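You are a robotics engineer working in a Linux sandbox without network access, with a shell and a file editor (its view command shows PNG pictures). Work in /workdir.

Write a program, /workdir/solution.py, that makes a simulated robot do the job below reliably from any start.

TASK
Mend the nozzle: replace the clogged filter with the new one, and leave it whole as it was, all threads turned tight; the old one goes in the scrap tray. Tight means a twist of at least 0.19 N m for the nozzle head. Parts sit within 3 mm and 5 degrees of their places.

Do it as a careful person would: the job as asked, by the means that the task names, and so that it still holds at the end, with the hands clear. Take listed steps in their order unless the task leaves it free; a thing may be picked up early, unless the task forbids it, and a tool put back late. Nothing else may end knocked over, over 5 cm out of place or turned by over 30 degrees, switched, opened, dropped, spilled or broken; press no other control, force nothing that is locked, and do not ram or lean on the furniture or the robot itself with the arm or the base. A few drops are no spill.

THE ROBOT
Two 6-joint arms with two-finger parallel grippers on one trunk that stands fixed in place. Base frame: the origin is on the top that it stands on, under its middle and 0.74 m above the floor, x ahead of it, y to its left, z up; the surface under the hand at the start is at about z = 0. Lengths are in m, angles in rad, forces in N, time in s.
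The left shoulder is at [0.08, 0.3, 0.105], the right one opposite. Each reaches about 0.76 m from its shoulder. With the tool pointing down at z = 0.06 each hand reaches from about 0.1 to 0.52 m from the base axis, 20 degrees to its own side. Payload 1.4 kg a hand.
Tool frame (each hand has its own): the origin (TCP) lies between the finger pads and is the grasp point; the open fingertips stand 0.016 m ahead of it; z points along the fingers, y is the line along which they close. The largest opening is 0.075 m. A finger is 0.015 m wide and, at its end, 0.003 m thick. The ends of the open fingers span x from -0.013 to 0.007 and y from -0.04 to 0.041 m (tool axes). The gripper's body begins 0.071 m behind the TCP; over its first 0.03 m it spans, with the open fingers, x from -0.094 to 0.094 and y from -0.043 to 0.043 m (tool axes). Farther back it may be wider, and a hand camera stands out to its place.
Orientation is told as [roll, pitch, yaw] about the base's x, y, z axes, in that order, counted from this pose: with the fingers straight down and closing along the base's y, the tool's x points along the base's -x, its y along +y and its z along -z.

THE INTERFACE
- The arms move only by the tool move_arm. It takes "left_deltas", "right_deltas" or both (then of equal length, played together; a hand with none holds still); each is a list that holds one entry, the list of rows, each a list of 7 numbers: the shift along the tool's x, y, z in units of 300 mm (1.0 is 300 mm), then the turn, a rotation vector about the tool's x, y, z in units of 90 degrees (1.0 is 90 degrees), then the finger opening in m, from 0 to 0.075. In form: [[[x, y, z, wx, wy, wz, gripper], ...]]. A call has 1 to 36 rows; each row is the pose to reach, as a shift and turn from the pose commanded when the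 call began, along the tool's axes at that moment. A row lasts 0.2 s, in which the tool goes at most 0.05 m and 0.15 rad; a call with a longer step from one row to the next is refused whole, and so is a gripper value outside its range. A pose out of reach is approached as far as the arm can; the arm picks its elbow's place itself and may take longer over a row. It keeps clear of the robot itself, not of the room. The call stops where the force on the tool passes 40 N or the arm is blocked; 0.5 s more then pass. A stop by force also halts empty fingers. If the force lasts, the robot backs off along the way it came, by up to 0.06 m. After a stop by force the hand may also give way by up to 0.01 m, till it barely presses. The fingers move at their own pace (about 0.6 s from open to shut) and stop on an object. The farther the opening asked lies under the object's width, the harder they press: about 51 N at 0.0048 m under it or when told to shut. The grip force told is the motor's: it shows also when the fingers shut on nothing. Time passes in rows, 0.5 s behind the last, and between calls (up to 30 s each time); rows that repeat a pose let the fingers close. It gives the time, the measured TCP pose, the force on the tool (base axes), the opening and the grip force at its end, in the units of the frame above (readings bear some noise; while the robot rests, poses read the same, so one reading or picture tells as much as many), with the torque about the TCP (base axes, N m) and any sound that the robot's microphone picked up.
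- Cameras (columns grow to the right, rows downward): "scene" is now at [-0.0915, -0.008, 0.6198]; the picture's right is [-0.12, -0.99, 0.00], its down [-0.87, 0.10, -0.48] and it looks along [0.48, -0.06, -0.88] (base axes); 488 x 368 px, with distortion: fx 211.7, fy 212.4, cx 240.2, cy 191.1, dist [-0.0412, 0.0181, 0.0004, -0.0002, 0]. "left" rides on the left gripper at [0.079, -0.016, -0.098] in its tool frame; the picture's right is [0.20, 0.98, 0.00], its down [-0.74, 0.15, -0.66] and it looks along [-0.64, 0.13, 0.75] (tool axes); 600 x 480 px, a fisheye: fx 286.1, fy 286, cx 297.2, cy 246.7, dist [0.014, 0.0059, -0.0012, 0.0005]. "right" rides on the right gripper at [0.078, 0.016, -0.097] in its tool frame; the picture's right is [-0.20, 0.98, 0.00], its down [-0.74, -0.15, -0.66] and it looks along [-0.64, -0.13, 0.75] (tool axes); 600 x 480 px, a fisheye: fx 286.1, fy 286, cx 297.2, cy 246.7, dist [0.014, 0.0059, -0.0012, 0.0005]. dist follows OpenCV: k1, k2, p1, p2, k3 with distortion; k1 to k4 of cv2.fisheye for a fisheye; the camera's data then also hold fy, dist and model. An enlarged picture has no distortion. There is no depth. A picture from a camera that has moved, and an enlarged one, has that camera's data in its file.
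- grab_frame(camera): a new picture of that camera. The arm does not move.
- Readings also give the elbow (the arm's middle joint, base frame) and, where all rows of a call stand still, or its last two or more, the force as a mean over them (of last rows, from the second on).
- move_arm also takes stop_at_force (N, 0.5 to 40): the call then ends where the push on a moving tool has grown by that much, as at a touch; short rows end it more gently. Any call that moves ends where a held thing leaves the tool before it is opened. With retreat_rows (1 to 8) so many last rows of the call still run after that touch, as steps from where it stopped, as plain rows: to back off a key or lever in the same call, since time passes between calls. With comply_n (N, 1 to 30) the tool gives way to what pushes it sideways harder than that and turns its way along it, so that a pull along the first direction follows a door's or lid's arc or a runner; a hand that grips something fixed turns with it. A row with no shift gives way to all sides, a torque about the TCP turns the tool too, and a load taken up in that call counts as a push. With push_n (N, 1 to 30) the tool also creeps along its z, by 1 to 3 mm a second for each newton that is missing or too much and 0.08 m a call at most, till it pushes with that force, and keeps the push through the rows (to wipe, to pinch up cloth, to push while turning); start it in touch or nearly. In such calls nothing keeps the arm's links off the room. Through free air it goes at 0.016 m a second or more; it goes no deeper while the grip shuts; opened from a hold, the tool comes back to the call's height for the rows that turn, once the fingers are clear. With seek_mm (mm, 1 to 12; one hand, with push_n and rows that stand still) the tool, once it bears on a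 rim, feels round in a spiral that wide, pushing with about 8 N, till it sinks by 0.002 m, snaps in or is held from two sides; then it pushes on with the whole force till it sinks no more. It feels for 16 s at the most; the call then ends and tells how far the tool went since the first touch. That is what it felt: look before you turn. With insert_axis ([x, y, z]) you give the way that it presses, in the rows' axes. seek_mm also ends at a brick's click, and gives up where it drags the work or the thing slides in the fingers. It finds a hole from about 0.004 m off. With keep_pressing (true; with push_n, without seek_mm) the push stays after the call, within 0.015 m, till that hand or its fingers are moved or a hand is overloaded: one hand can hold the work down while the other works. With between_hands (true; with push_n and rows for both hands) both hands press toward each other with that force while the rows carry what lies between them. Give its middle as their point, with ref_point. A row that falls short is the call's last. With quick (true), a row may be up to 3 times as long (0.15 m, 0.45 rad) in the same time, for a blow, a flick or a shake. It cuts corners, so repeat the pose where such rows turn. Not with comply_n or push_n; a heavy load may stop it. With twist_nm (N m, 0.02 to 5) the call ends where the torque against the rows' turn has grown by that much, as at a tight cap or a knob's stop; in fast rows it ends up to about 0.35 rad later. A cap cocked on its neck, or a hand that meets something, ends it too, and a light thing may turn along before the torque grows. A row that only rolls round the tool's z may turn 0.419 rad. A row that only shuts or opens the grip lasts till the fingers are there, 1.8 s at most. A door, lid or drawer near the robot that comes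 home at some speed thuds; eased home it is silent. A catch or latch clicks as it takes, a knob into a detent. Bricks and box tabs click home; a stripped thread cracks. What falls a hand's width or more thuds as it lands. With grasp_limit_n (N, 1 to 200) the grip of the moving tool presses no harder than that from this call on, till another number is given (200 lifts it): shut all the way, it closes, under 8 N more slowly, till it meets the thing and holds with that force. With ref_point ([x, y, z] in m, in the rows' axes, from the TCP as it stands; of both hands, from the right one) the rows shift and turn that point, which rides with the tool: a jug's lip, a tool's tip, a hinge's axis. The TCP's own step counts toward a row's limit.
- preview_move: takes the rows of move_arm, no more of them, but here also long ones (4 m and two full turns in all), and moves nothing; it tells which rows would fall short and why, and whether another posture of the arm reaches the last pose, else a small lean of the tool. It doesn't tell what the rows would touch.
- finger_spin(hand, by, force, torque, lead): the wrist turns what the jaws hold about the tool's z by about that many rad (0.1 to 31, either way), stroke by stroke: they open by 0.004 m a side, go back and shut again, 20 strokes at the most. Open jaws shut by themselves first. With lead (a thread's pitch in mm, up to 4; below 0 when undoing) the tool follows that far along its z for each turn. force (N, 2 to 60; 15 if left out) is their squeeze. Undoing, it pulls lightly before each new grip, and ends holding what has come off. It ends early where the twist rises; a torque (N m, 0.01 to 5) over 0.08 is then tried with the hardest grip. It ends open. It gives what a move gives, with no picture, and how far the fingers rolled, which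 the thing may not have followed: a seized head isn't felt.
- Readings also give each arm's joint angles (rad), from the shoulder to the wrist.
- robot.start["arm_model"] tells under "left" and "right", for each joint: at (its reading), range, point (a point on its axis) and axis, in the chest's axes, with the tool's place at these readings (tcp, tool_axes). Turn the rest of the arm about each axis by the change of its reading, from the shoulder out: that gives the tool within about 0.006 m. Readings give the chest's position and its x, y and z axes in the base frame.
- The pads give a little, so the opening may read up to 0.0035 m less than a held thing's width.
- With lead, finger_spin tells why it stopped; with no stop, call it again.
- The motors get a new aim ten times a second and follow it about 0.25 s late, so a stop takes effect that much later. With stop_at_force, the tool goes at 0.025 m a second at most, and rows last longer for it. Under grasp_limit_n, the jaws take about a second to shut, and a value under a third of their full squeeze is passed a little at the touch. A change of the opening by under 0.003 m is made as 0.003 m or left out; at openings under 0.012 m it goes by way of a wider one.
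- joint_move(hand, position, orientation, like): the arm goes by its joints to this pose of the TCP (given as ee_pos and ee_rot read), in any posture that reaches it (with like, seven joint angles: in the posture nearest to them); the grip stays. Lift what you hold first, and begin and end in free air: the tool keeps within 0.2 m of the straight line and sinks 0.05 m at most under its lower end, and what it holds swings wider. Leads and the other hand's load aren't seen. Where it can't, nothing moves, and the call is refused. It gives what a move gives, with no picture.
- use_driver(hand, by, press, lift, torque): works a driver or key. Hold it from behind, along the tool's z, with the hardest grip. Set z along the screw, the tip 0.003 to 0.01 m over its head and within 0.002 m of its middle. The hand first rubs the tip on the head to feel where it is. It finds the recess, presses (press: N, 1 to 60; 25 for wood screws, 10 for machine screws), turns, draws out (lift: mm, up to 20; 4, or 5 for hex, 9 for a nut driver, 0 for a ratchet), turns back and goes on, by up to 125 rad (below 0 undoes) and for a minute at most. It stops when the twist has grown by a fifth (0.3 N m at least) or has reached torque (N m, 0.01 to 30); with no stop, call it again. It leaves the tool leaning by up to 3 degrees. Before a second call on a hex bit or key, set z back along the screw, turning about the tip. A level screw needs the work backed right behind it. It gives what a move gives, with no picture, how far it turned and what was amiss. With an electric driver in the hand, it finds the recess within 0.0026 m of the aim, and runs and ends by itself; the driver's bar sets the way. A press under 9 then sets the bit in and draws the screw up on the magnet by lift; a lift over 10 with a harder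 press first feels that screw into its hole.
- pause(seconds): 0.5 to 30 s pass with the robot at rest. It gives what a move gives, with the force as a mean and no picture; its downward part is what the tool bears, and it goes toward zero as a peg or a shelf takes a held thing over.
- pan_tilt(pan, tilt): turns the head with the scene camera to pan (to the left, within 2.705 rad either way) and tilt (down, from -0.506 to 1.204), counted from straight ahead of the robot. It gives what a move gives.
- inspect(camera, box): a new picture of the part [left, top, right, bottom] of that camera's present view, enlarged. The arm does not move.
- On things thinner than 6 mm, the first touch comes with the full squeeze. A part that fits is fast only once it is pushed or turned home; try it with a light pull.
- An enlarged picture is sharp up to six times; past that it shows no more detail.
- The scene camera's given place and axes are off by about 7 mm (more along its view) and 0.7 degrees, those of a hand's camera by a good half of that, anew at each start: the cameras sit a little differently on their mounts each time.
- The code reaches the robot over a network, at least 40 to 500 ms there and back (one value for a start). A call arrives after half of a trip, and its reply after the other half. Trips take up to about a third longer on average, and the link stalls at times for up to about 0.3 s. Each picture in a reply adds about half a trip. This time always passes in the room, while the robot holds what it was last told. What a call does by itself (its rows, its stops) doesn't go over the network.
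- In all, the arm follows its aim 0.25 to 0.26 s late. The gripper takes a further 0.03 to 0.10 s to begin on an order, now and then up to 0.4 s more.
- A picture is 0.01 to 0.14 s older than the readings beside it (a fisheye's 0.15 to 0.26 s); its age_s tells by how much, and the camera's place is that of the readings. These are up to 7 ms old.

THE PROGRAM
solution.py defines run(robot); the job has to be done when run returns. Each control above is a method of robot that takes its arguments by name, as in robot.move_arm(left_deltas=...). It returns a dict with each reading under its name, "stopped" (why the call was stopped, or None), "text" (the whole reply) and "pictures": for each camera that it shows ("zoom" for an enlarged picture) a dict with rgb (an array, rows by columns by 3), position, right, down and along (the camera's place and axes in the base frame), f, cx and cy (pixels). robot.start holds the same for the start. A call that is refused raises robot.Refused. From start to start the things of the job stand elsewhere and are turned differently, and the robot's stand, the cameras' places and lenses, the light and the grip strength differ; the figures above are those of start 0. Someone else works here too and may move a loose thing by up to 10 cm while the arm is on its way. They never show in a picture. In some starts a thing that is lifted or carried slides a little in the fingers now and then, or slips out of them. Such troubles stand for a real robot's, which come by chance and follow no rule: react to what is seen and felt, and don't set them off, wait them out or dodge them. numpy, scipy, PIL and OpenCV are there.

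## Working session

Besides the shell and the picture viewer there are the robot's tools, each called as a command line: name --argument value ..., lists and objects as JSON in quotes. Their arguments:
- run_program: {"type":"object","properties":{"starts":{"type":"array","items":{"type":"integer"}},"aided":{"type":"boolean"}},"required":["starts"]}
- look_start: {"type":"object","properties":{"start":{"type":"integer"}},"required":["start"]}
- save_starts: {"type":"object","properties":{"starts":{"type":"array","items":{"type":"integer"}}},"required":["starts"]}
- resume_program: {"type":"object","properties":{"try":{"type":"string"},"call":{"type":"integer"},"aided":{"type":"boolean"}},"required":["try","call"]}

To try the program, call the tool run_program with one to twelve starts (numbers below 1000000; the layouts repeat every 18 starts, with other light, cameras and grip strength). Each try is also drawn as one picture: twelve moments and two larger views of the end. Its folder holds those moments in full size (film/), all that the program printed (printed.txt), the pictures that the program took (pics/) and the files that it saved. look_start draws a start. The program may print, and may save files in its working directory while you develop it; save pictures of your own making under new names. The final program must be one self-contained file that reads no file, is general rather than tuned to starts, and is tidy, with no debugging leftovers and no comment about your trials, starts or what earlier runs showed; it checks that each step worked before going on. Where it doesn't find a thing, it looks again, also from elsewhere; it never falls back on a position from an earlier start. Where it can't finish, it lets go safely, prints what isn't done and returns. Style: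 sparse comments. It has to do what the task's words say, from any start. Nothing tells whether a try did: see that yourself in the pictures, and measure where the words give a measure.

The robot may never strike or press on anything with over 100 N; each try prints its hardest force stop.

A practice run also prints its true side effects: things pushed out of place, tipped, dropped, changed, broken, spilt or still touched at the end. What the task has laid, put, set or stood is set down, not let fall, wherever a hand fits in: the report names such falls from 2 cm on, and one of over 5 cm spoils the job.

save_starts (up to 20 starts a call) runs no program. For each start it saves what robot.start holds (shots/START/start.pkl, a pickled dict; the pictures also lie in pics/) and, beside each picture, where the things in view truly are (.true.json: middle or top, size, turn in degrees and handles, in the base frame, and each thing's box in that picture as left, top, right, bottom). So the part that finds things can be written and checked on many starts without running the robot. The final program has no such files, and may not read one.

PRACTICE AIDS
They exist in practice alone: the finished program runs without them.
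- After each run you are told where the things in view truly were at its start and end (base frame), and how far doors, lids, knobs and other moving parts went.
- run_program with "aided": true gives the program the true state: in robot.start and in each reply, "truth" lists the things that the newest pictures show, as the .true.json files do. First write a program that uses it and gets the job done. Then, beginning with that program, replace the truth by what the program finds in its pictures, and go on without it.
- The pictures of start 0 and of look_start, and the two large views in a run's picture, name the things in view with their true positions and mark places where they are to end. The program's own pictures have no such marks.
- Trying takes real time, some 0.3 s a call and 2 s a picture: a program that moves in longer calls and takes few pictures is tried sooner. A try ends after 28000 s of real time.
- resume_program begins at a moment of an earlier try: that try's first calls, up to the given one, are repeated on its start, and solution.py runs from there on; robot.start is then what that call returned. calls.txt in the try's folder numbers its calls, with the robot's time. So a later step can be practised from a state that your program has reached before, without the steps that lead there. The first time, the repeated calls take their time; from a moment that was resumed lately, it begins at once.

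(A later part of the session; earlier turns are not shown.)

```bash
cd /workdir; cat src/f_*.py src/g_*.py
```

```text
CELL = .001
TABLE = np.array([.62, .48, 0]) - CELL * np.mgrid[:660, :960, :1][:, :, :, 0].transpose(1, 2, 0)


def grown(mask, cells):
    return cv2.dilate(mask.astype(np.uint8), np.ones((2 * cells + 1,) * 2)) > 0


class Plan(View):
    """Pictures from one spot, laid out on the table as if they were taken straight down."""

    def __init__(self, views, bare):
        total, weight = 0, 1e-6
        for view in views:
            uv = view.pixels(TABLE).astype(np.float32)
            share = np.clip(np.minimum(uv, view.size - 1 - uv).min(2, keepdims=True), 0, 40)
            total, weight = total + share * cv2.remap(view.rgb, uv, None, cv2.INTER_CUBIC), weight + share
        eye = views[0].camera[:3, 3]
        cy, cx = (TABLE[0, 0] - eye)[:2] / CELL
        super().__init__(dict(rgb=total / weight, f=eye[2] / CELL, cx=cx, cy=cy, position=eye,
                              right=(0, -1, 0), down=(-1, 0, 0), along=(0, 0, -1)), masks=views[0].masks)
        self.spots = TABLE
        self.shown = (weight[..., 0] > .5) & ~grown(self.cover(self.masks), 10)
        colour = cv2.GaussianBlur(self.image, (0, 0), 1.2) + 1
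        self.colour = colour / np.median(colour[bare & self.shown], axis=0)
        self.taken = norm(self.colour / self.colour.mean(2, keepdims=True) - 1, axis=2) > .06
        shade, free = self.colour.mean(2), self.shown & ~grown(self.taken, 3)
        total, weight = (cv2.GaussianBlur((values * free).astype(np.float32), (0, 0), 10) for values in (shade, 1))
        self.marked = free & (abs(shade * weight - total) > .1 * total)
        self.focus = self.shown

    def shift(self, drift):
        self.camera, self.spots = moved(self.camera, drift), self.spots + drift

    def slopes(self, blur):
        return [slope * self.focus[..., None] for slope in super().slopes(blur)]


class Finder(Bench):
    """Finds the things, and free places, on the table."""

    def __init__(self, robot):
        super().__init__(robot)
        self.bare = (abs(TABLE[..., :2] - (.2, 0)) < (.14, .24)).all(2)
        self.drift = np.zeros(3)
        self.first = self.plan = None

    def survey(self):
        """The table as the head camera shows it, with the arms drawn back."""
        for arm in self.arms:
            self.rest(arm)
        if self.first is None:
            self.robot.pan_tilt(pan=0., tilt=1.05)
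        whole, views = View(self.robot.grab_frame(camera='scene')['pictures']['scene']), []
        for xs in ((-.03, .17), (.14, .37), (.34, .62)):
            for y in (-.36, -.12, .12, .36):
                uv = np.clip(whole.pixels(box(xs, (y - .13, y + .13), (0,))), 0, whole.size)
                reply = self.robot.inspect(camera='scene', box=np.r_[uv.min(0), uv.max(0)].astype(int).tolist())
                views.append(View(reply['pictures']['zoom']))
        self.plan = Plan(views, self.bare)
        self.plan.shift(self.drift)
        self.first = self.first or self.plan
        self.bare = ~self.plan.taken
        self.chart()
        return self.plan

    def plans(self, fresh):
        """Views of the table: from the head, then from the hands, which see behind things, then from the head again."""
        yield self.survey() if fresh else self.plan
        for arm, bearings in ((self.left, (-.7, -.15, -1.25, .4)), (self.right, (.9, .2))):
            for bearing in bearings if not arm.load else ():
                self.bring_in(arm)
                self.overlook(arm, arm.base + .34 * toward(bearing))
                yield Plan([arm.look(apply(arm.tool, (0, 0, .1)), 1.)], self.bare)
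        yield self.survey()

    def unexplained(self, plan):
        """What the plan shows besides the known things: by its tint, the large patches of that, and by its shading."""
        unknown = ~grown(plan.cover([solid for thing in self.standing() for solid in thing.solids()]), 8)
        taken = plan.taken & unknown
        return taken, grown(~grown(~grown(taken, 5), 40), 45) & taken, plan.marked & unknown

    def chart(self):
        """Take what is unexplained for low clutter, and what is large and far off for a board that leans back."""
        taken, large, _ = (mask[::5, ::5] for mask in self.unexplained(self.plan))
        spots = self.plan.spots[::5, ::5]
        board = large & (spots[..., 0] > .3)
        top = .02 + 1.5 * 5 * CELL * np.cumsum(board[::-1], axis=0)[::-1] * board
        self.clutter = (spots + top[..., None] * UP)[taken]

    def candidates(self, plan, thing):
        """Likely places of a thing, best first, by its outline round whatever is unexplained or has changed."""
        strange, large, marked = self.unexplained(plan)
        small = isinstance(thing, Part)
        if small:
            column = plan.cover([apply(self.nozzle, hull([(.033, .04), (.033, .14)]))])
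            changed = norm(plan.colour - self.first.colour, axis=2) > .3 if plan is self.plan else False
            strange = (strange | marked | changed & plan.taken & ~column) & ~large
        for base in (self.left.base, self.right.base):
            strange &= norm(plan.spots - base, axis=2) > .11
        strange = grown(~grown(~(strange & plan.shown), 1), 1)
        plan.focus = plan.shown & (grown(strange, 5) | ~plan.taken)
        eye, spots = plan.camera[:3, 3], plan.spots[30::60, 30::60][grown(strange, 50)[30::60, 30::60]]
        fits, ranked = [], []
        for attitudes in (thing.attitudes[:1], thing.attitudes[1:]) if small else (thing.attitudes,):
            guesses = [moved(T, spot + (eye - spot) * (1, 1, 0) * thing.middle(T)[2] / eye[2]) for spot in spots for T in attitudes]
            if guesses:
                fits += plan.locate(thing.model, guesses, .032, .004, np.minimum(thing.sway, .03), *((2., 40) if small else (4., 6)))
        for T, quality in fits:
            body = plan.cover(thing.solids(T))
            within, beside = strange[body].mean(), strange[grown(body, 8) & ~grown(body, 2)].mean()
            if quality > .35 + .1 * small and within > .08:
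                ranked.append((quality + min(within, .3) - 2 * beside - .5 * norm(thing.middle(T) - (.28, .05, 0)), T))
        found = []
        for worth, T in sorted(ranked, key=lambda item: -item[0]):
            if worth > .25 + .2 * small and all(norm(thing.middle(T) - thing.middle(S)) > .03 for S in found):
                found.append(T)
        plan.ranked = ranked
        return found[:3]

    def find_at_nozzle(self, part):
        """Look for a part that has fallen on the nozzle, square or cocked."""
        if part.model is filter_model and self.stack:
            return False
        self.bring_in(self.left)
        self.overlook(self.left, self.nozzle[:3, 3])
        turns = [np.zeros(3)] + [lean * toward(yaw) for lean in (.2, .4, .65) for yaw in np.arange(8) * np.pi / 4]
        guesses = [self.nozzle @ pose((part.seat + rise) * UP) @ swung(part.height / 2 * UP, turn)
                   for rise in (0, .012, .025, .04) for turn in turns]
        return self.see(self.left, part, guesses, .015, doubt=True)

    def take_bearings(self, T):
        """Check a likely place of the nozzle with the left hand's camera, and bring both cameras to agree on it."""
        self.set_nozzle(T)
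        self.chart()
        self.bring_in(self.left)
        if not self.calibrate_joints(self.left):
            self.fixture.place = None
            return False
        self.drift = self.nozzle[:3, 3] - T[:3, 3]
        self.plan.shift(self.drift)
        return True

    def look_closer(self, thing, T, eye):
        """Check a likely place with a hand's camera; the thing may lie higher, on something, or aslant."""
        if thing is self.fixture:
            return self.take_bearings(levelled(T))
        middle = thing.middle(T)
        arm = self.left if norm(middle - self.left.base) < .56 else self.right
        self.bring_in(arm)
        if thing is self.tray:
            guesses = [spun(levelled(T), turn) for turn in (0, -.15, .15)]
        else:
            turns = np.vstack([np.zeros(3), .25 * np.eye(3), -.25 * np.eye(3)])
            guesses = [moved(swung(middle, turn) @ T, rise * (eye - middle) / eye[2]) for rise in (0, .012, .03) for turn in turns]
            guesses += [moved(S, (eye - middle) * (thing.middle(S) - middle)[2] / eye[2] + (middle - thing.middle(S)) * (1, 1, 0))
                        for S in thing.attitudes]
        for turn in (0, 1.3 * np.sign(wrap(arm.bearing(self.nozzle[:3, 3]) - arm.bearing(middle)))):
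            self.overlook(arm, middle, turn)
            if self.see(arm, thing, guesses, .03, doubt=True):
                return True
        return False

    def find(self, thing):
        again, thing.sought = thing.sought or thing not in (self.tray, self.new), True
        self.forget(thing)
        if not (again and thing in self.parts and self.find_at_nozzle(thing) or
                any(self.look_closer(thing, T, plan.camera[:3, 3]) for plan in self.plans(again) for T in self.candidates(plan, thing))):
            raise Trouble(f'the {thing.name} is nowhere to be seen')
        self.chart()

    def free_places(self, part, arm, user, upright=True):
        """Groups of poses in which an arm can set a part down in reach of its next user, the best place first."""
        spots = self.plan.spots[20:-20:10, 20:-20:10].reshape(-1, 3)
        others = [apply(thing.place, thing.points) for thing in self.standing() if thing is not part]
        free = KDTree(np.vstack([self.clutter] + others)[:, :2]).query(spots[:, :2])[0] - part.radius
        cost = norm(spots - self.nozzle[:3, 3] - (-.05, .1, 0), axis=1) + 6 * np.maximum(.06 - free, 0) + 9 * (free < .015)
        for base in (arm.base, user.base):
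            cost += 4 * np.maximum(abs(norm(spots - base, axis=1) - .28) - .08, 0)
        groups = []
        for _ in range(5):
            spot = spots[cost.argmin()]
            cost[norm(spots - spot, axis=1) < .05] = np.inf
            across = user.bearing(spot) + np.array([-1, 1]) * np.pi / 2
            groups.append(arm.fan(pose(spot)) if upright else [pose(spot, yaw * UP) @ part.lying for yaw in across])
        return groups


STEEP_LEANS = (.7, .79, .87, .97, 1.22, 1.57, 1.9)
NUDGES = .0012 * np.array([(0, 0, 0), (0, 0, 0), (1, 0, 0), (-1, 0, 0), (0, 1, 0), (0, -1, 0)])


class Handler(Finder):
    """Takes parts up and puts them down. A hold is a part's pose in the tool frame."""

    def grasps(self, part):
        """Groups of places, as the part's symmetry allows them, each with a hold; the most natural group first."""
        places, yaws, point = [part.place], [0.], part.grip * UP
        if tilt(part.place) > .9:
            if part is not self.head:
                places.append(part.place @ swung(part.height / 2 * UP, (np.pi, 0, 0)))
            places = [spun(T, heading(-T[2])) for T in places]
            point[0] = min(part.radius - .015, 0)
        elif part is self.band:
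            yaws = AROUND[abs(np.sin(AROUND)) < .6]
        else:
            places = [spun(part.place, yaw) for yaw in AROUND]
        return [[(T, inv(grasp_pose(point, yaw, lean))) for T in places for yaw in yaws] for lean in part.leans + STEEP_LEANS]

    def rise(self, part, place):
        """How far a part has to go straight up from a place to be free."""
        return max(self.top(part) + .006 - place[2, 3], .02) if self.over_nozzle(part.middle(place)) else .02

    def easiest(self, arm, part, groups, serves=lambda held: True):
        """The easiest place and hold of the first group in which the hand has room, and its opening there; or None."""
        obstacles = self.obstacles(arm, part)

        def effort(place, held):
            T = place @ inv(held)
            hand = apply(T, points)
            if hand[:, 2].min() < apply(place, part.points)[:, 2].min() + .002:
                return np.inf
            q = arm.solve(T)
            if q is None or arm.solve(moved(T, self.rise(part, place) * UP)) is None:
                return np.inf
            spare = room(obstacles, hand)
            return abs(q[5]) + 60 * (.03 - spare) + 3 * abs(T[2, 1]) if spare > .005 else np.inf

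        for margin in (.028, .012):
            opening = min(2 * part.radius + margin, WIDE)
            points = arm.bulk(opening)
            for group in groups:
                efforts = [effort(*option) for option in group]
                place, held = group[np.argmin(efforts)]
                if min(efforts) < np.inf and serves(held):
                    return place, held, opening
        return None

    def landing(self, arm, part, held, goals):
        return self.easiest(arm, part, [[(place, held) for place in group] for group in goals])

    def hover(self, arm, part, T):
        """The tool's pose raised till its fingers are clear of a part."""
        top = max(apply(part.place, part.points)[:, 2].max(), self.top() * self.over_nozzle(part.middle()))
        return arm.lifted(T, top + .035 - T[2, 3])

    def approach(self, arm, part, goals=None):
        """Bring the open fingers round a part, so that it can go to one of the goals; False if this arm cannot."""
        if arm is self.right and self.over_nozzle(part.middle()):
            return False
        self.bring_in(arm)
        for _ in range(5):
            choice = self.easiest(arm, part, self.grasps(part), lambda held: not goals or self.landing(arm, part, held, goals))
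            if not choice:
                return False
            expected, held, opening = choice
            part.place = expected
            self.travel(arm, self.hover(arm, part, expected @ inv(held)))
            arm.open(opening)
            self.confirm(arm, part, .03)
            change = gap(expected, part.place)
            if norm(change[:3]) < .012 and norm(change[3:]) < .12:
                arm.settle(self.hover(arm, part, part.place @ inv(held)), .003)
                arm.straight(moved(part.place @ inv(held), .005 * UP))
                self.confirm(arm, part, .01)
                arm.settle(part.place @ inv(held), .0012)
                return True
        raise Trouble(f'the hand does not get to the {part.name}')

    def grip(self, arm, part, force=35):
        arm.shut(force)
        if not -.004 < arm.width - 2 * part.radius < (.008 if part is self.band else .002):
            self.forget(part)
            raise Trouble(f'the fingers missed the {part.name}')

    def pull(self, arm, part):
        """Pull lightly on what is gripped, and lift it free if it comes."""
        start, tool = arm.target, arm.tool
        arm.straight(moved(start, .02 * UP))
        if arm.tool[2, 3] - tool[2, 3] < .01:
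            arm.straight(start)
            return False
        arm.load, arm.held = part, inv(tool) @ part.place
        self.forget(part)
        self.lift(arm)
        return True

    def lift(self, arm):
        place = arm.tool @ arm.held
        arm.straight(arm.lifted(arm.tool, self.rise(arm.load, place) + .008))
        self.see_load(arm)

    def carry(self, arm, goals):
        """Bring the load over the easiest goal; gives that goal and the opening for letting go there."""
        part = arm.load
        self.bring_in(arm)
        for _ in range(4):
            choice = self.landing(arm, part, arm.held, goals)
            if not choice:
                break
            place, held, opening = choice
            self.travel(arm, arm.lifted(place @ inv(held), self.rise(part, place) + .02))
            self.see_load(arm)
            if norm(gap(held, arm.held)[3:]) < .1:
                return place, opening
        raise Trouble(f'the {part.name} cannot be brought to its place as it is held')

    def release(self, arm, part, opening):
        if arm.load:
            self.note(part, arm.tool @ arm.held)
        arm.open(opening)
        arm.straight(self.hover(arm, part, arm.tool))
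        self.confirm(arm, part, .012)

    def set_down(self, arm, goals):
        place, opening = self.carry(arm, goals)
        T = place @ inv(arm.held)
        arm.settle(moved(T, .016 * UP), .002)
        arm.lower(T)
        self.release(arm, arm.load, opening)

    def line_up(self, arm, local, within):
        """Bring the load to a pose in the nozzle's frame, by sight of both."""
        for _ in range(4):
            arm.settle(self.nozzle @ local @ inv(arm.held), .7 * within)
            self.see_nozzle(arm)
            self.see_load(arm)
            miss = gap(arm.tool @ arm.held, self.nozzle @ local)
            if norm(miss[:2]) < within and abs(miss[2]) < .003 and norm(miss[3:5]) < .03:
                return

    def insert(self, arm, goals):
        """Lower the load into or over what is in the nozzle, till it bears on its seat."""
        part = arm.load
        place, opening = self.carry(arm, goals)
        seat = inv(self.nozzle) @ place
        for nudge in NUDGES:
            for height, within in ((self.top() + .005, .0025), (part.gate, .0009)):
                self.line_up(arm, moved(seat, (height - seat[2, 3]) * UP + nudge), within)
            if arm.lower(self.nozzle @ moved(seat, nudge) @ inv(arm.held), .007) < .003:
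                self.release(arm, part, opening)
                return
            self.lift(arm)
        raise Trouble(f'the {part.name} does not go home')

    def withdraw(self):
        """Set down what a hand still holds, and raise the hands."""
        for arm in self.arms:
            if arm.load:
                self.lift(arm)
                part, place = arm.load, arm.tool @ arm.held
                below = moved(place, -apply(place, part.points)[:, 2].min() * UP)
                goals = [group for upright in (True, False) for group in self.free_places(part, arm, arm, upright)]
                self.set_down(arm, goals + [[below]] * (not self.over_nozzle(part.middle(below))))
            arm.open(arm.opening or arm.width + .02)
            if arm.tool[2, 3] < .15:
                arm.straight(arm.lifted(arm.tool, .17 - arm.tool[2, 3]))
```

```bash
cd /workdir; cat src/h_*.py; cat dev/tail.py dev/ed.py dev/show.py dev/pics.py dev/steps.py build.sh; nproc
```

```text
STROKE = 1.75  # half the wrist's turn in one stroke
TIGHT = .29  # twist beyond that of free running, with a margin for the joints' friction


class Job(Handler):
    """Works out from the state of the bench what is to be done next, and does it."""

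    def __init__(self, robot):
        super().__init__(robot)
        self.terminal = None  # which way the band's terminal pointed at first, in the nozzle's frame
        self.threaded, self.tight, self.aligned = True, False, False

    def round_head(self, start, end, rise=0.):
        """Joint angles that turn the left hand about the nozzle's axis."""
        bearing = self.left.bearing(self.nozzle[:3, 3]) - heading(self.nozzle[:3, 0])
        height = self.head.seat + self.head.play + self.head.grip - .002
        return [self.left.reach(self.nozzle @ grasp_pose((height + share * rise) * UP, bearing + start + share * (end - start)))
                for share in np.linspace(0, 1, int(abs(end - start) / .125) + 2)]

    def regrip(self, angle):
        """Open the fingers round the head, turn the hand to this angle and grip it there."""
        arm = self.left
        arm.open(.058)
        arm.follow(self.round_head(wrap(heading(arm.target[:3, 1]) - np.pi / 2 - arm.bearing(self.nozzle[:3, 3])), angle))
        arm.settle(arm.target, .002)
        self.grip(arm, self.head, 200)

    def unscrew(self):
        arm, head = self.left, self.head
        self.tight = False
        for stroke in range(16):
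            self.regrip(-STROKE)
            arm.follow(self.round_head(-STROKE, STROKE, .001))
            self.threaded = self.threaded and stroke < 3
            head.place = self.nozzle @ pose((head.seat + head.play) * UP, (heading(arm.tool[:3, 1]) - np.pi / 2) * UP)
            if not self.threaded and self.pull(arm, head):
                return True
        return False

    def screw_in(self):
        """Turn the head till it stops, then on in small steps till the twist is well over what is asked."""
        arm, running = self.left, []
        self.threaded = True
        for _ in range(14):
            self.regrip(STROKE)
            if not arm.follow(self.round_head(STROKE, -STROKE, -.004), twist_nm=.2):
                running.append(arm.twist)
                continue
            self.regrip(STROKE)
            twists = [0.]
            for angle in STROKE - np.arange(1, 16) * .06:
                arm.follow(self.round_head(angle, angle)[-1:])
                twists.append(arm.twist - np.median(running or [.1]))
                if np.mean(twists[-2:]) > TIGHT:
                    return True
        return False

    def tighten(self):
        arm, head = self.left, self.head
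        if not self.approach(arm, head):
            raise Trouble('the hand has no room at the nozzle head')
        stopped = self.screw_in()
        self.release(arm, head, .068)
        self.tight = stopped and head in self.stack and (inv(self.nozzle) @ head.place)[2, 3] < head.seat + .0025
        if not self.tight:
            self.stack = [part for part in self.stack if part is not head]
            raise Trouble('the nozzle head does not screw home')

    def take(self, arm, part, goals):
        """Take a part up so that it can go to one of the goals; False if this arm cannot."""
        if not self.approach(arm, part, goals):
            return False
        if part is self.head and part in self.stack:
            free = self.unscrew()
        else:
            self.grip(arm, part)
            free = self.pull(arm, part)
        if not free:
            raise Trouble(f'the {part.name} does not come free')
        return True

    def park(self, part, user):
        """Stand a part on a free place for its next user; failing that, lay it so that it can be stood up."""
        for upright in (True, False):
            for arm in self.arms:
                goals = self.free_places(part, arm, user, upright)
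                if self.take(arm, part, goals):
                    self.set_down(arm, goals)
                    return
        raise Trouble(f'no hand can take the {part.name}')

    def tray_places(self, arm, *inwards):
        middle = apply(self.tray.place, .004 * UP)
        fans = [arm.fan(pose(middle - inward * toward(arm.bearing(middle)))) for inward in inwards]
        return fans + [[T @ self.old.lying for T in fan] for fan in fans]

    def scrap(self):
        for arm in self.arms:
            if self.take(arm, self.old, self.tray_places(arm, .005)):
                self.overlook(arm, self.tray.middle())
                if not self.see(arm, self.tray, [self.tray.place], .03):
                    self.find(self.tray)
                self.set_down(arm, self.tray_places(arm, .005, .018, .03))
                return
        self.park(self.old, self.right)

    def scrapped(self):
        return self.tray.place is not None and self.old.place is not None and (
            abs(apply(inv(self.tray.place), self.old.middle())) < (.05, .05, .04)).all()

    def mount(self, part):
        arm, upright = self.left, tilt(part.place) < .3
        seat = self.nozzle @ pose((part.seat + part.play) * UP)
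        goals = [arm.fan(seat)]
        if part is self.band:
            goals.insert(0, [spun(seat, self.terminal)])
            if upright and norm(part.middle() - arm.base) < .45:
                self.see_terminal(arm)
        if upright and self.take(arm, part, goals):
            self.insert(arm, goals)
        else:
            self.park(part, arm)

    def terminal_heading(self):
        self.bring_in(self.left)
        self.see_terminal(self.left)
        return heading((inv(self.nozzle) @ self.band.place)[:3, 0])

    def note_terminal(self):
        self.terminal = self.terminal_heading()

    def align_band(self):
        """Turn the band on the nozzle till its terminal points as it did."""
        arm, band = self.left, self.band
        turn = np.clip(wrap(self.terminal - self.terminal_heading()), -1, 1)
        self.aligned = abs(turn) < .035
        if not self.aligned:
            if not self.approach(arm, band, [[spun(band.place, turn)]]):
                raise Trouble('the hand has no room to turn the heater band')
            self.grip(arm, band)
            held = inv(arm.tool) @ band.place
            arm.settle(spun(band.place, turn) @ inv(held), .002)
            self.note(band, arm.tool @ held)
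            self.release(arm, band, WIDE)

    def next_step(self):
        """The step that is due, with its arguments; None when the job is done."""
        for thing in self.things:
            if thing.place is None:
                return self.find, thing
        if self.terminal is None:
            return self.note_terminal,
        wanted = [self.new, self.head] + [self.band] * bool(self.tight)
        cocked = [part for part in self.parts if part not in self.stack and self.over_nozzle(part.middle())]
        if cocked or self.stack != wanted[:len(self.stack)]:
            part = (cocked or self.stack)[-1]
            return (self.scrap,) if part is self.old else (self.park, part, self.left)
        if not self.scrapped():
            return self.scrap,
        if self.stack != wanted:
            return self.mount, wanted[len(self.stack)]
        if not self.tight:
            return self.tighten,
        return None if self.aligned else (self.align_band,)

    def attempt(self, step, *arguments):
        try:
            step(*arguments)
        except (Trouble, self.robot.Refused) as trouble:
            print(f'Trouble: {trouble}.')
            return False
        return True

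    def mend(self):
        troubles = 0
        for _ in range(50):
            step = self.next_step()
            if step is None or troubles > 12:
                break
            if not self.attempt(*step):
                troubles += 1
                if not any(self.attempt(self.withdraw) for _ in range(4)):
                    break
        for arm in self.arms:
            self.attempt(self.rest, arm)
        for done, task in ((self.scrapped(), 'the clogged filter is not in the scrap tray'),
                           (self.new in self.stack, 'the new filter is not in the nozzle'),
                           (self.tight, 'the nozzle head is not screwed tight'),
                           (self.aligned and self.band in self.stack, 'the heater band is not back as it was')):
            if not done:
                print(f'Not done: {task}.')


def run(robot):
    Job(robot).mend()


import pickle as _pk, time as _tm, traceback as _tb, sys as _sys
_LOG = []; _STEPS = []
def _stack():
    f = _sys._getframe(2); o = []
    while f and len(o) < 9:
        o.append(f.f_code.co_name); f = f.f_back
    return [x for x in o if not x.startswith(('_', '<'))]
class _Robot:
    def __init__(s, r): s._r = r; s.start = r.start; s.Refused = r.Refused; s.n = 0; s.t = 0
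    def __getattr__(s, k):
        def call(**a):
            r = getattr(s._r, k)(**a); s.n += 1; s.t = r.get('t', s.t)
            e = {x: y for x, y in r.items() if x not in ('pictures', 'text') and not x.startswith('chest')}
            e['sound'] = [l for l in r['text'].split('\n') if 'sound' in l]
            if e['sound']: print('SOUND', s.n, e['sound'][0][-60:])
            _LOG.append(dict(kind=k, n=s.n, args={x: y for x, y in a.items() if 'deltas' not in x}, reply=e, stack=_stack()))
            return r
        return call
_init, _fit = View.__init__, View.fit
def _i(s, picture, *a, **k):
    _init(s, picture, *a, **k)
    if isinstance(s, Plan): return
    s._pic = {x: y for x, y in picture.items() if x != 'rgb'}
    s._pic['jpg'] = cv2.imencode('.jpg', picture['rgb'], [1, 97, cv2.IMWRITE_JPEG_SAMPLING_FACTOR, cv2.IMWRITE_JPEG_SAMPLING_FACTOR_444])[1]
    if _LOG and _LOG[-1]['kind'] in ('inspect', 'grab_frame') and 'pic' not in _LOG[-1]: s._e = _LOG[-1]; s._e.update(pic=s._pic, camera=s.camera, masks=s.masks, fits=[])
def _f(s, model, T, *a, **k):
    r = _fit(s, model, T, *a, **k)
    if hasattr(s, '_e'): s._e['fits'].append(dict(solids=model(apply(inv(r[0]), s.camera[:3, 3])), guess=T, T=r[0], q=r[1], camera=s.camera, masks=s.masks, name=model.__qualname__, stack=_stack()))
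    return r
View.__init__, View.fit = _i, _f
_send = Arm.send
def _se(s, *a, **k):
    goal = s.aim
    try: return _send(s, *a, **k)
    finally: _LOG[-1].update(goal=s.forward(goal), tool=s.tool, held=s.held if s.load else None, load=s.load and s.load.name, side=s.side, qgoal=goal, q=s.joints, sag=s.sag, command=s.command, offsets=s.offsets)
Arm.send = _se
_attempt = Job.attempt
def _at(s, step, *a):
    n, c = s.robot.n, _tm.process_time(); name = step.__name__ + ''.join(' ' + x.name for x in a if hasattr(x, 'name'))
    places = {t.name: t.place for t in s.things}
    try:
        ok = _attempt(s, step, *a)
        if not ok: print('  at', s.robot.n, name)
        return ok
    finally: _STEPS.append(dict(name=name, n0=n, n1=s.robot.n, t=s.robot.t, cpu=_tm.process_time() - c, places=places, clutter=s.clutter.astype('f4'), stack=[p.name for p in s.stack], terminal=s.terminal))
Job.attempt = _at
_cand = Finder.candidates
def _ca(s, plan, thing):
    r = _cand(s, plan, thing); _LOG[-1].setdefault('cands', []).append((thing.name, r, sorted([q for q, T in plan.ranked])[::-1][:1]))
    return r
Finder.candidates = _ca
_run = run
def run(robot):
    t = _tm.process_time(); r = _Robot(robot)
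    try: _run(r)
    except Exception: print(_tb.format_exc()[-900:])
    print('calls', r.n, 'steps', len(_STEPS), 'cpu', round(_tm.process_time() - t))
    _pk.dump(dict(log=_LOG, steps=_STEPS, start=robot.start), open('log.pkl', 'wb'))
def sub(f,a,b,n=1):
    f='/workdir/src/'+[x for x in __import__('os').listdir('/workdir/src') if x.startswith(f)][0]
    s=open(f).read(); assert s.count(a)>=1,(f,a); open(f,'w').write(s.replace(a,b) if n==0 else s.replace(a,b,n))
def between(f,a,b,new):
    f='/workdir/src/'+[x for x in __import__('os').listdir('/workdir/src') if x.startswith(f)][0]
    s=open(f).read(); i=s.index(a); j=s.index(b,i) if b else len(s); open(f,'w').write(s[:i]+new+s[j:])
import sys,pickle,glob,numpy as np
np.set_printoptions(precision=1,suppress=True,linewidth=220)
exec(open('/workdir/src/a_geometry.py').read())
def load(r): return pickle.load(open(glob.glob(f'/workdir/runs/{r}*/log.pkl')[0],'rb'))
def I(v): return '['+' '.join(f'{x:.0f}' for x in v)+']'
def F(v): return '['+' '.join(f'{x:.1f}' for x in v)+']'
if __name__=='__main__':
    D=load(sys.argv[1]); a,b=(int(x) for x in sys.argv[2:4]); held=None
    for e in D['log']:
        if 'tool' in e: held=e['held']
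        if not a<=e['n']<=b: continue
        r=e['reply']; st='<'.join([x for x in e['stack'] if x not in('follow','send','straight','call','mend','run','look','attempt','nozzle_from')][:2])
        if 'tool' in e:
            s=e['side']; g=gap(e['goal'],e['tool'])*1000
            print(e['n'],s[0],st,I(e['tool'][:3,3]*1000),'e',F(g[:3]),I(g[3:]),'F',I(r[s+'_ft_force']),'w',round(r[s+'_grip_width']*1000,1),('foot'+F((e['tool']@held)[:3,3]*1000)) if held is not None else '',(r['stopped'] or '')[:90])
        else:
            o=''
            if e.get('fits'):
                f=max(e['fits'],key=lambda f:f['q']); T=f['T']@held if 'see_load' in e['stack'] and held is not None else f['T']
                o=f"{f['name'][:6]} {f['q']:.2f} {F(T[:3,3]*1000)} up{I(T[:2,2]*1000)} yaw{np.degrees(heading(T[:3,0])):.0f}"
            print(e['n'],st,o,*[f"| {I(np.array(t['centre'])*1000)} y{t['yaw']} t{t['tilt']}" for t in r.get('truth',[]) if t['name'] in sys.argv[4:] and 'centre' in t])
exec(open('/workdir/dev/lib.py').read())
def logof(r): return pickle.load(open(glob.glob(f'/workdir/runs/{r}*/log.pkl')[0],'rb'))
def viewof(e,camera=None,masks=None):
    p=dict(e['pic']); p['rgb']=cv2.imdecode(p['jpg'],1); return View(p,e['camera'] if camera is None else camera,e['masks'] if masks is None else masks)
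def drawn(e):
    im=bright(viewof(e).rgb); best={}
    for f in e['fits']:
        if f['name'] not in best or f['q']>best[f['name']]['q']: best[f['name']]=f
    for f in list(best.values())[-1:]: im=overlay(viewof(e,f['camera'],f['masks']),lambda eye:f['solids'],f['T'],im)
    cv2.putText(im,f"{e['n']} "+' '.join(f"{k[:4]} {f['q']:.2f}" for k,f in best.items()),(4,24),0,.8,(255,255,0),2); return im
if __name__=='__main__':
    ims=[]
    for a in sys.argv[3:]:
        r,ns=a.split(':'); D=logof(r)
        for part in ns.split(','):
            lo,hi=(int(x) for x in (part.split('-')*2)[:2])
            ims+=[drawn(e) for e in D['log'] if lo<=e['n']<=hi and 'pic' in e]
    tile(ims,int(sys.argv[1]),'/workdir/m1.png',int(sys.argv[2])); print(len(ims))
exec(open('/workdir/dev/show.py').read().split("if __name__")[0])
for r in sys.argv[1:]:
    D=load(r); print(r)
    for s in D['steps']:
        print(f"  {s['n0']}-{s['n1']} t{s['t']:.0f} cpu{s['cpu']:.0f}",s['name'],[x[:4] for x in s['stack']],{k[:4]+k[-2:]:(None if v is None else (v[:3,3]*1000).round().astype(int).tolist()+[round(tilt(v),2)]) for k,v in s['places'].items() if k.split()[-1] in s['name']},'' if s['terminal'] is None else round(s['terminal'],3))
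#!/bin/bash
# build.sh [dev files...] : solution.py = src pieces + optional dev tails
cd /workdir; cat src/[a-z]_*.py "$@" > solution.py; python -m py_compile solution.py && wc -l solution.py
2
```

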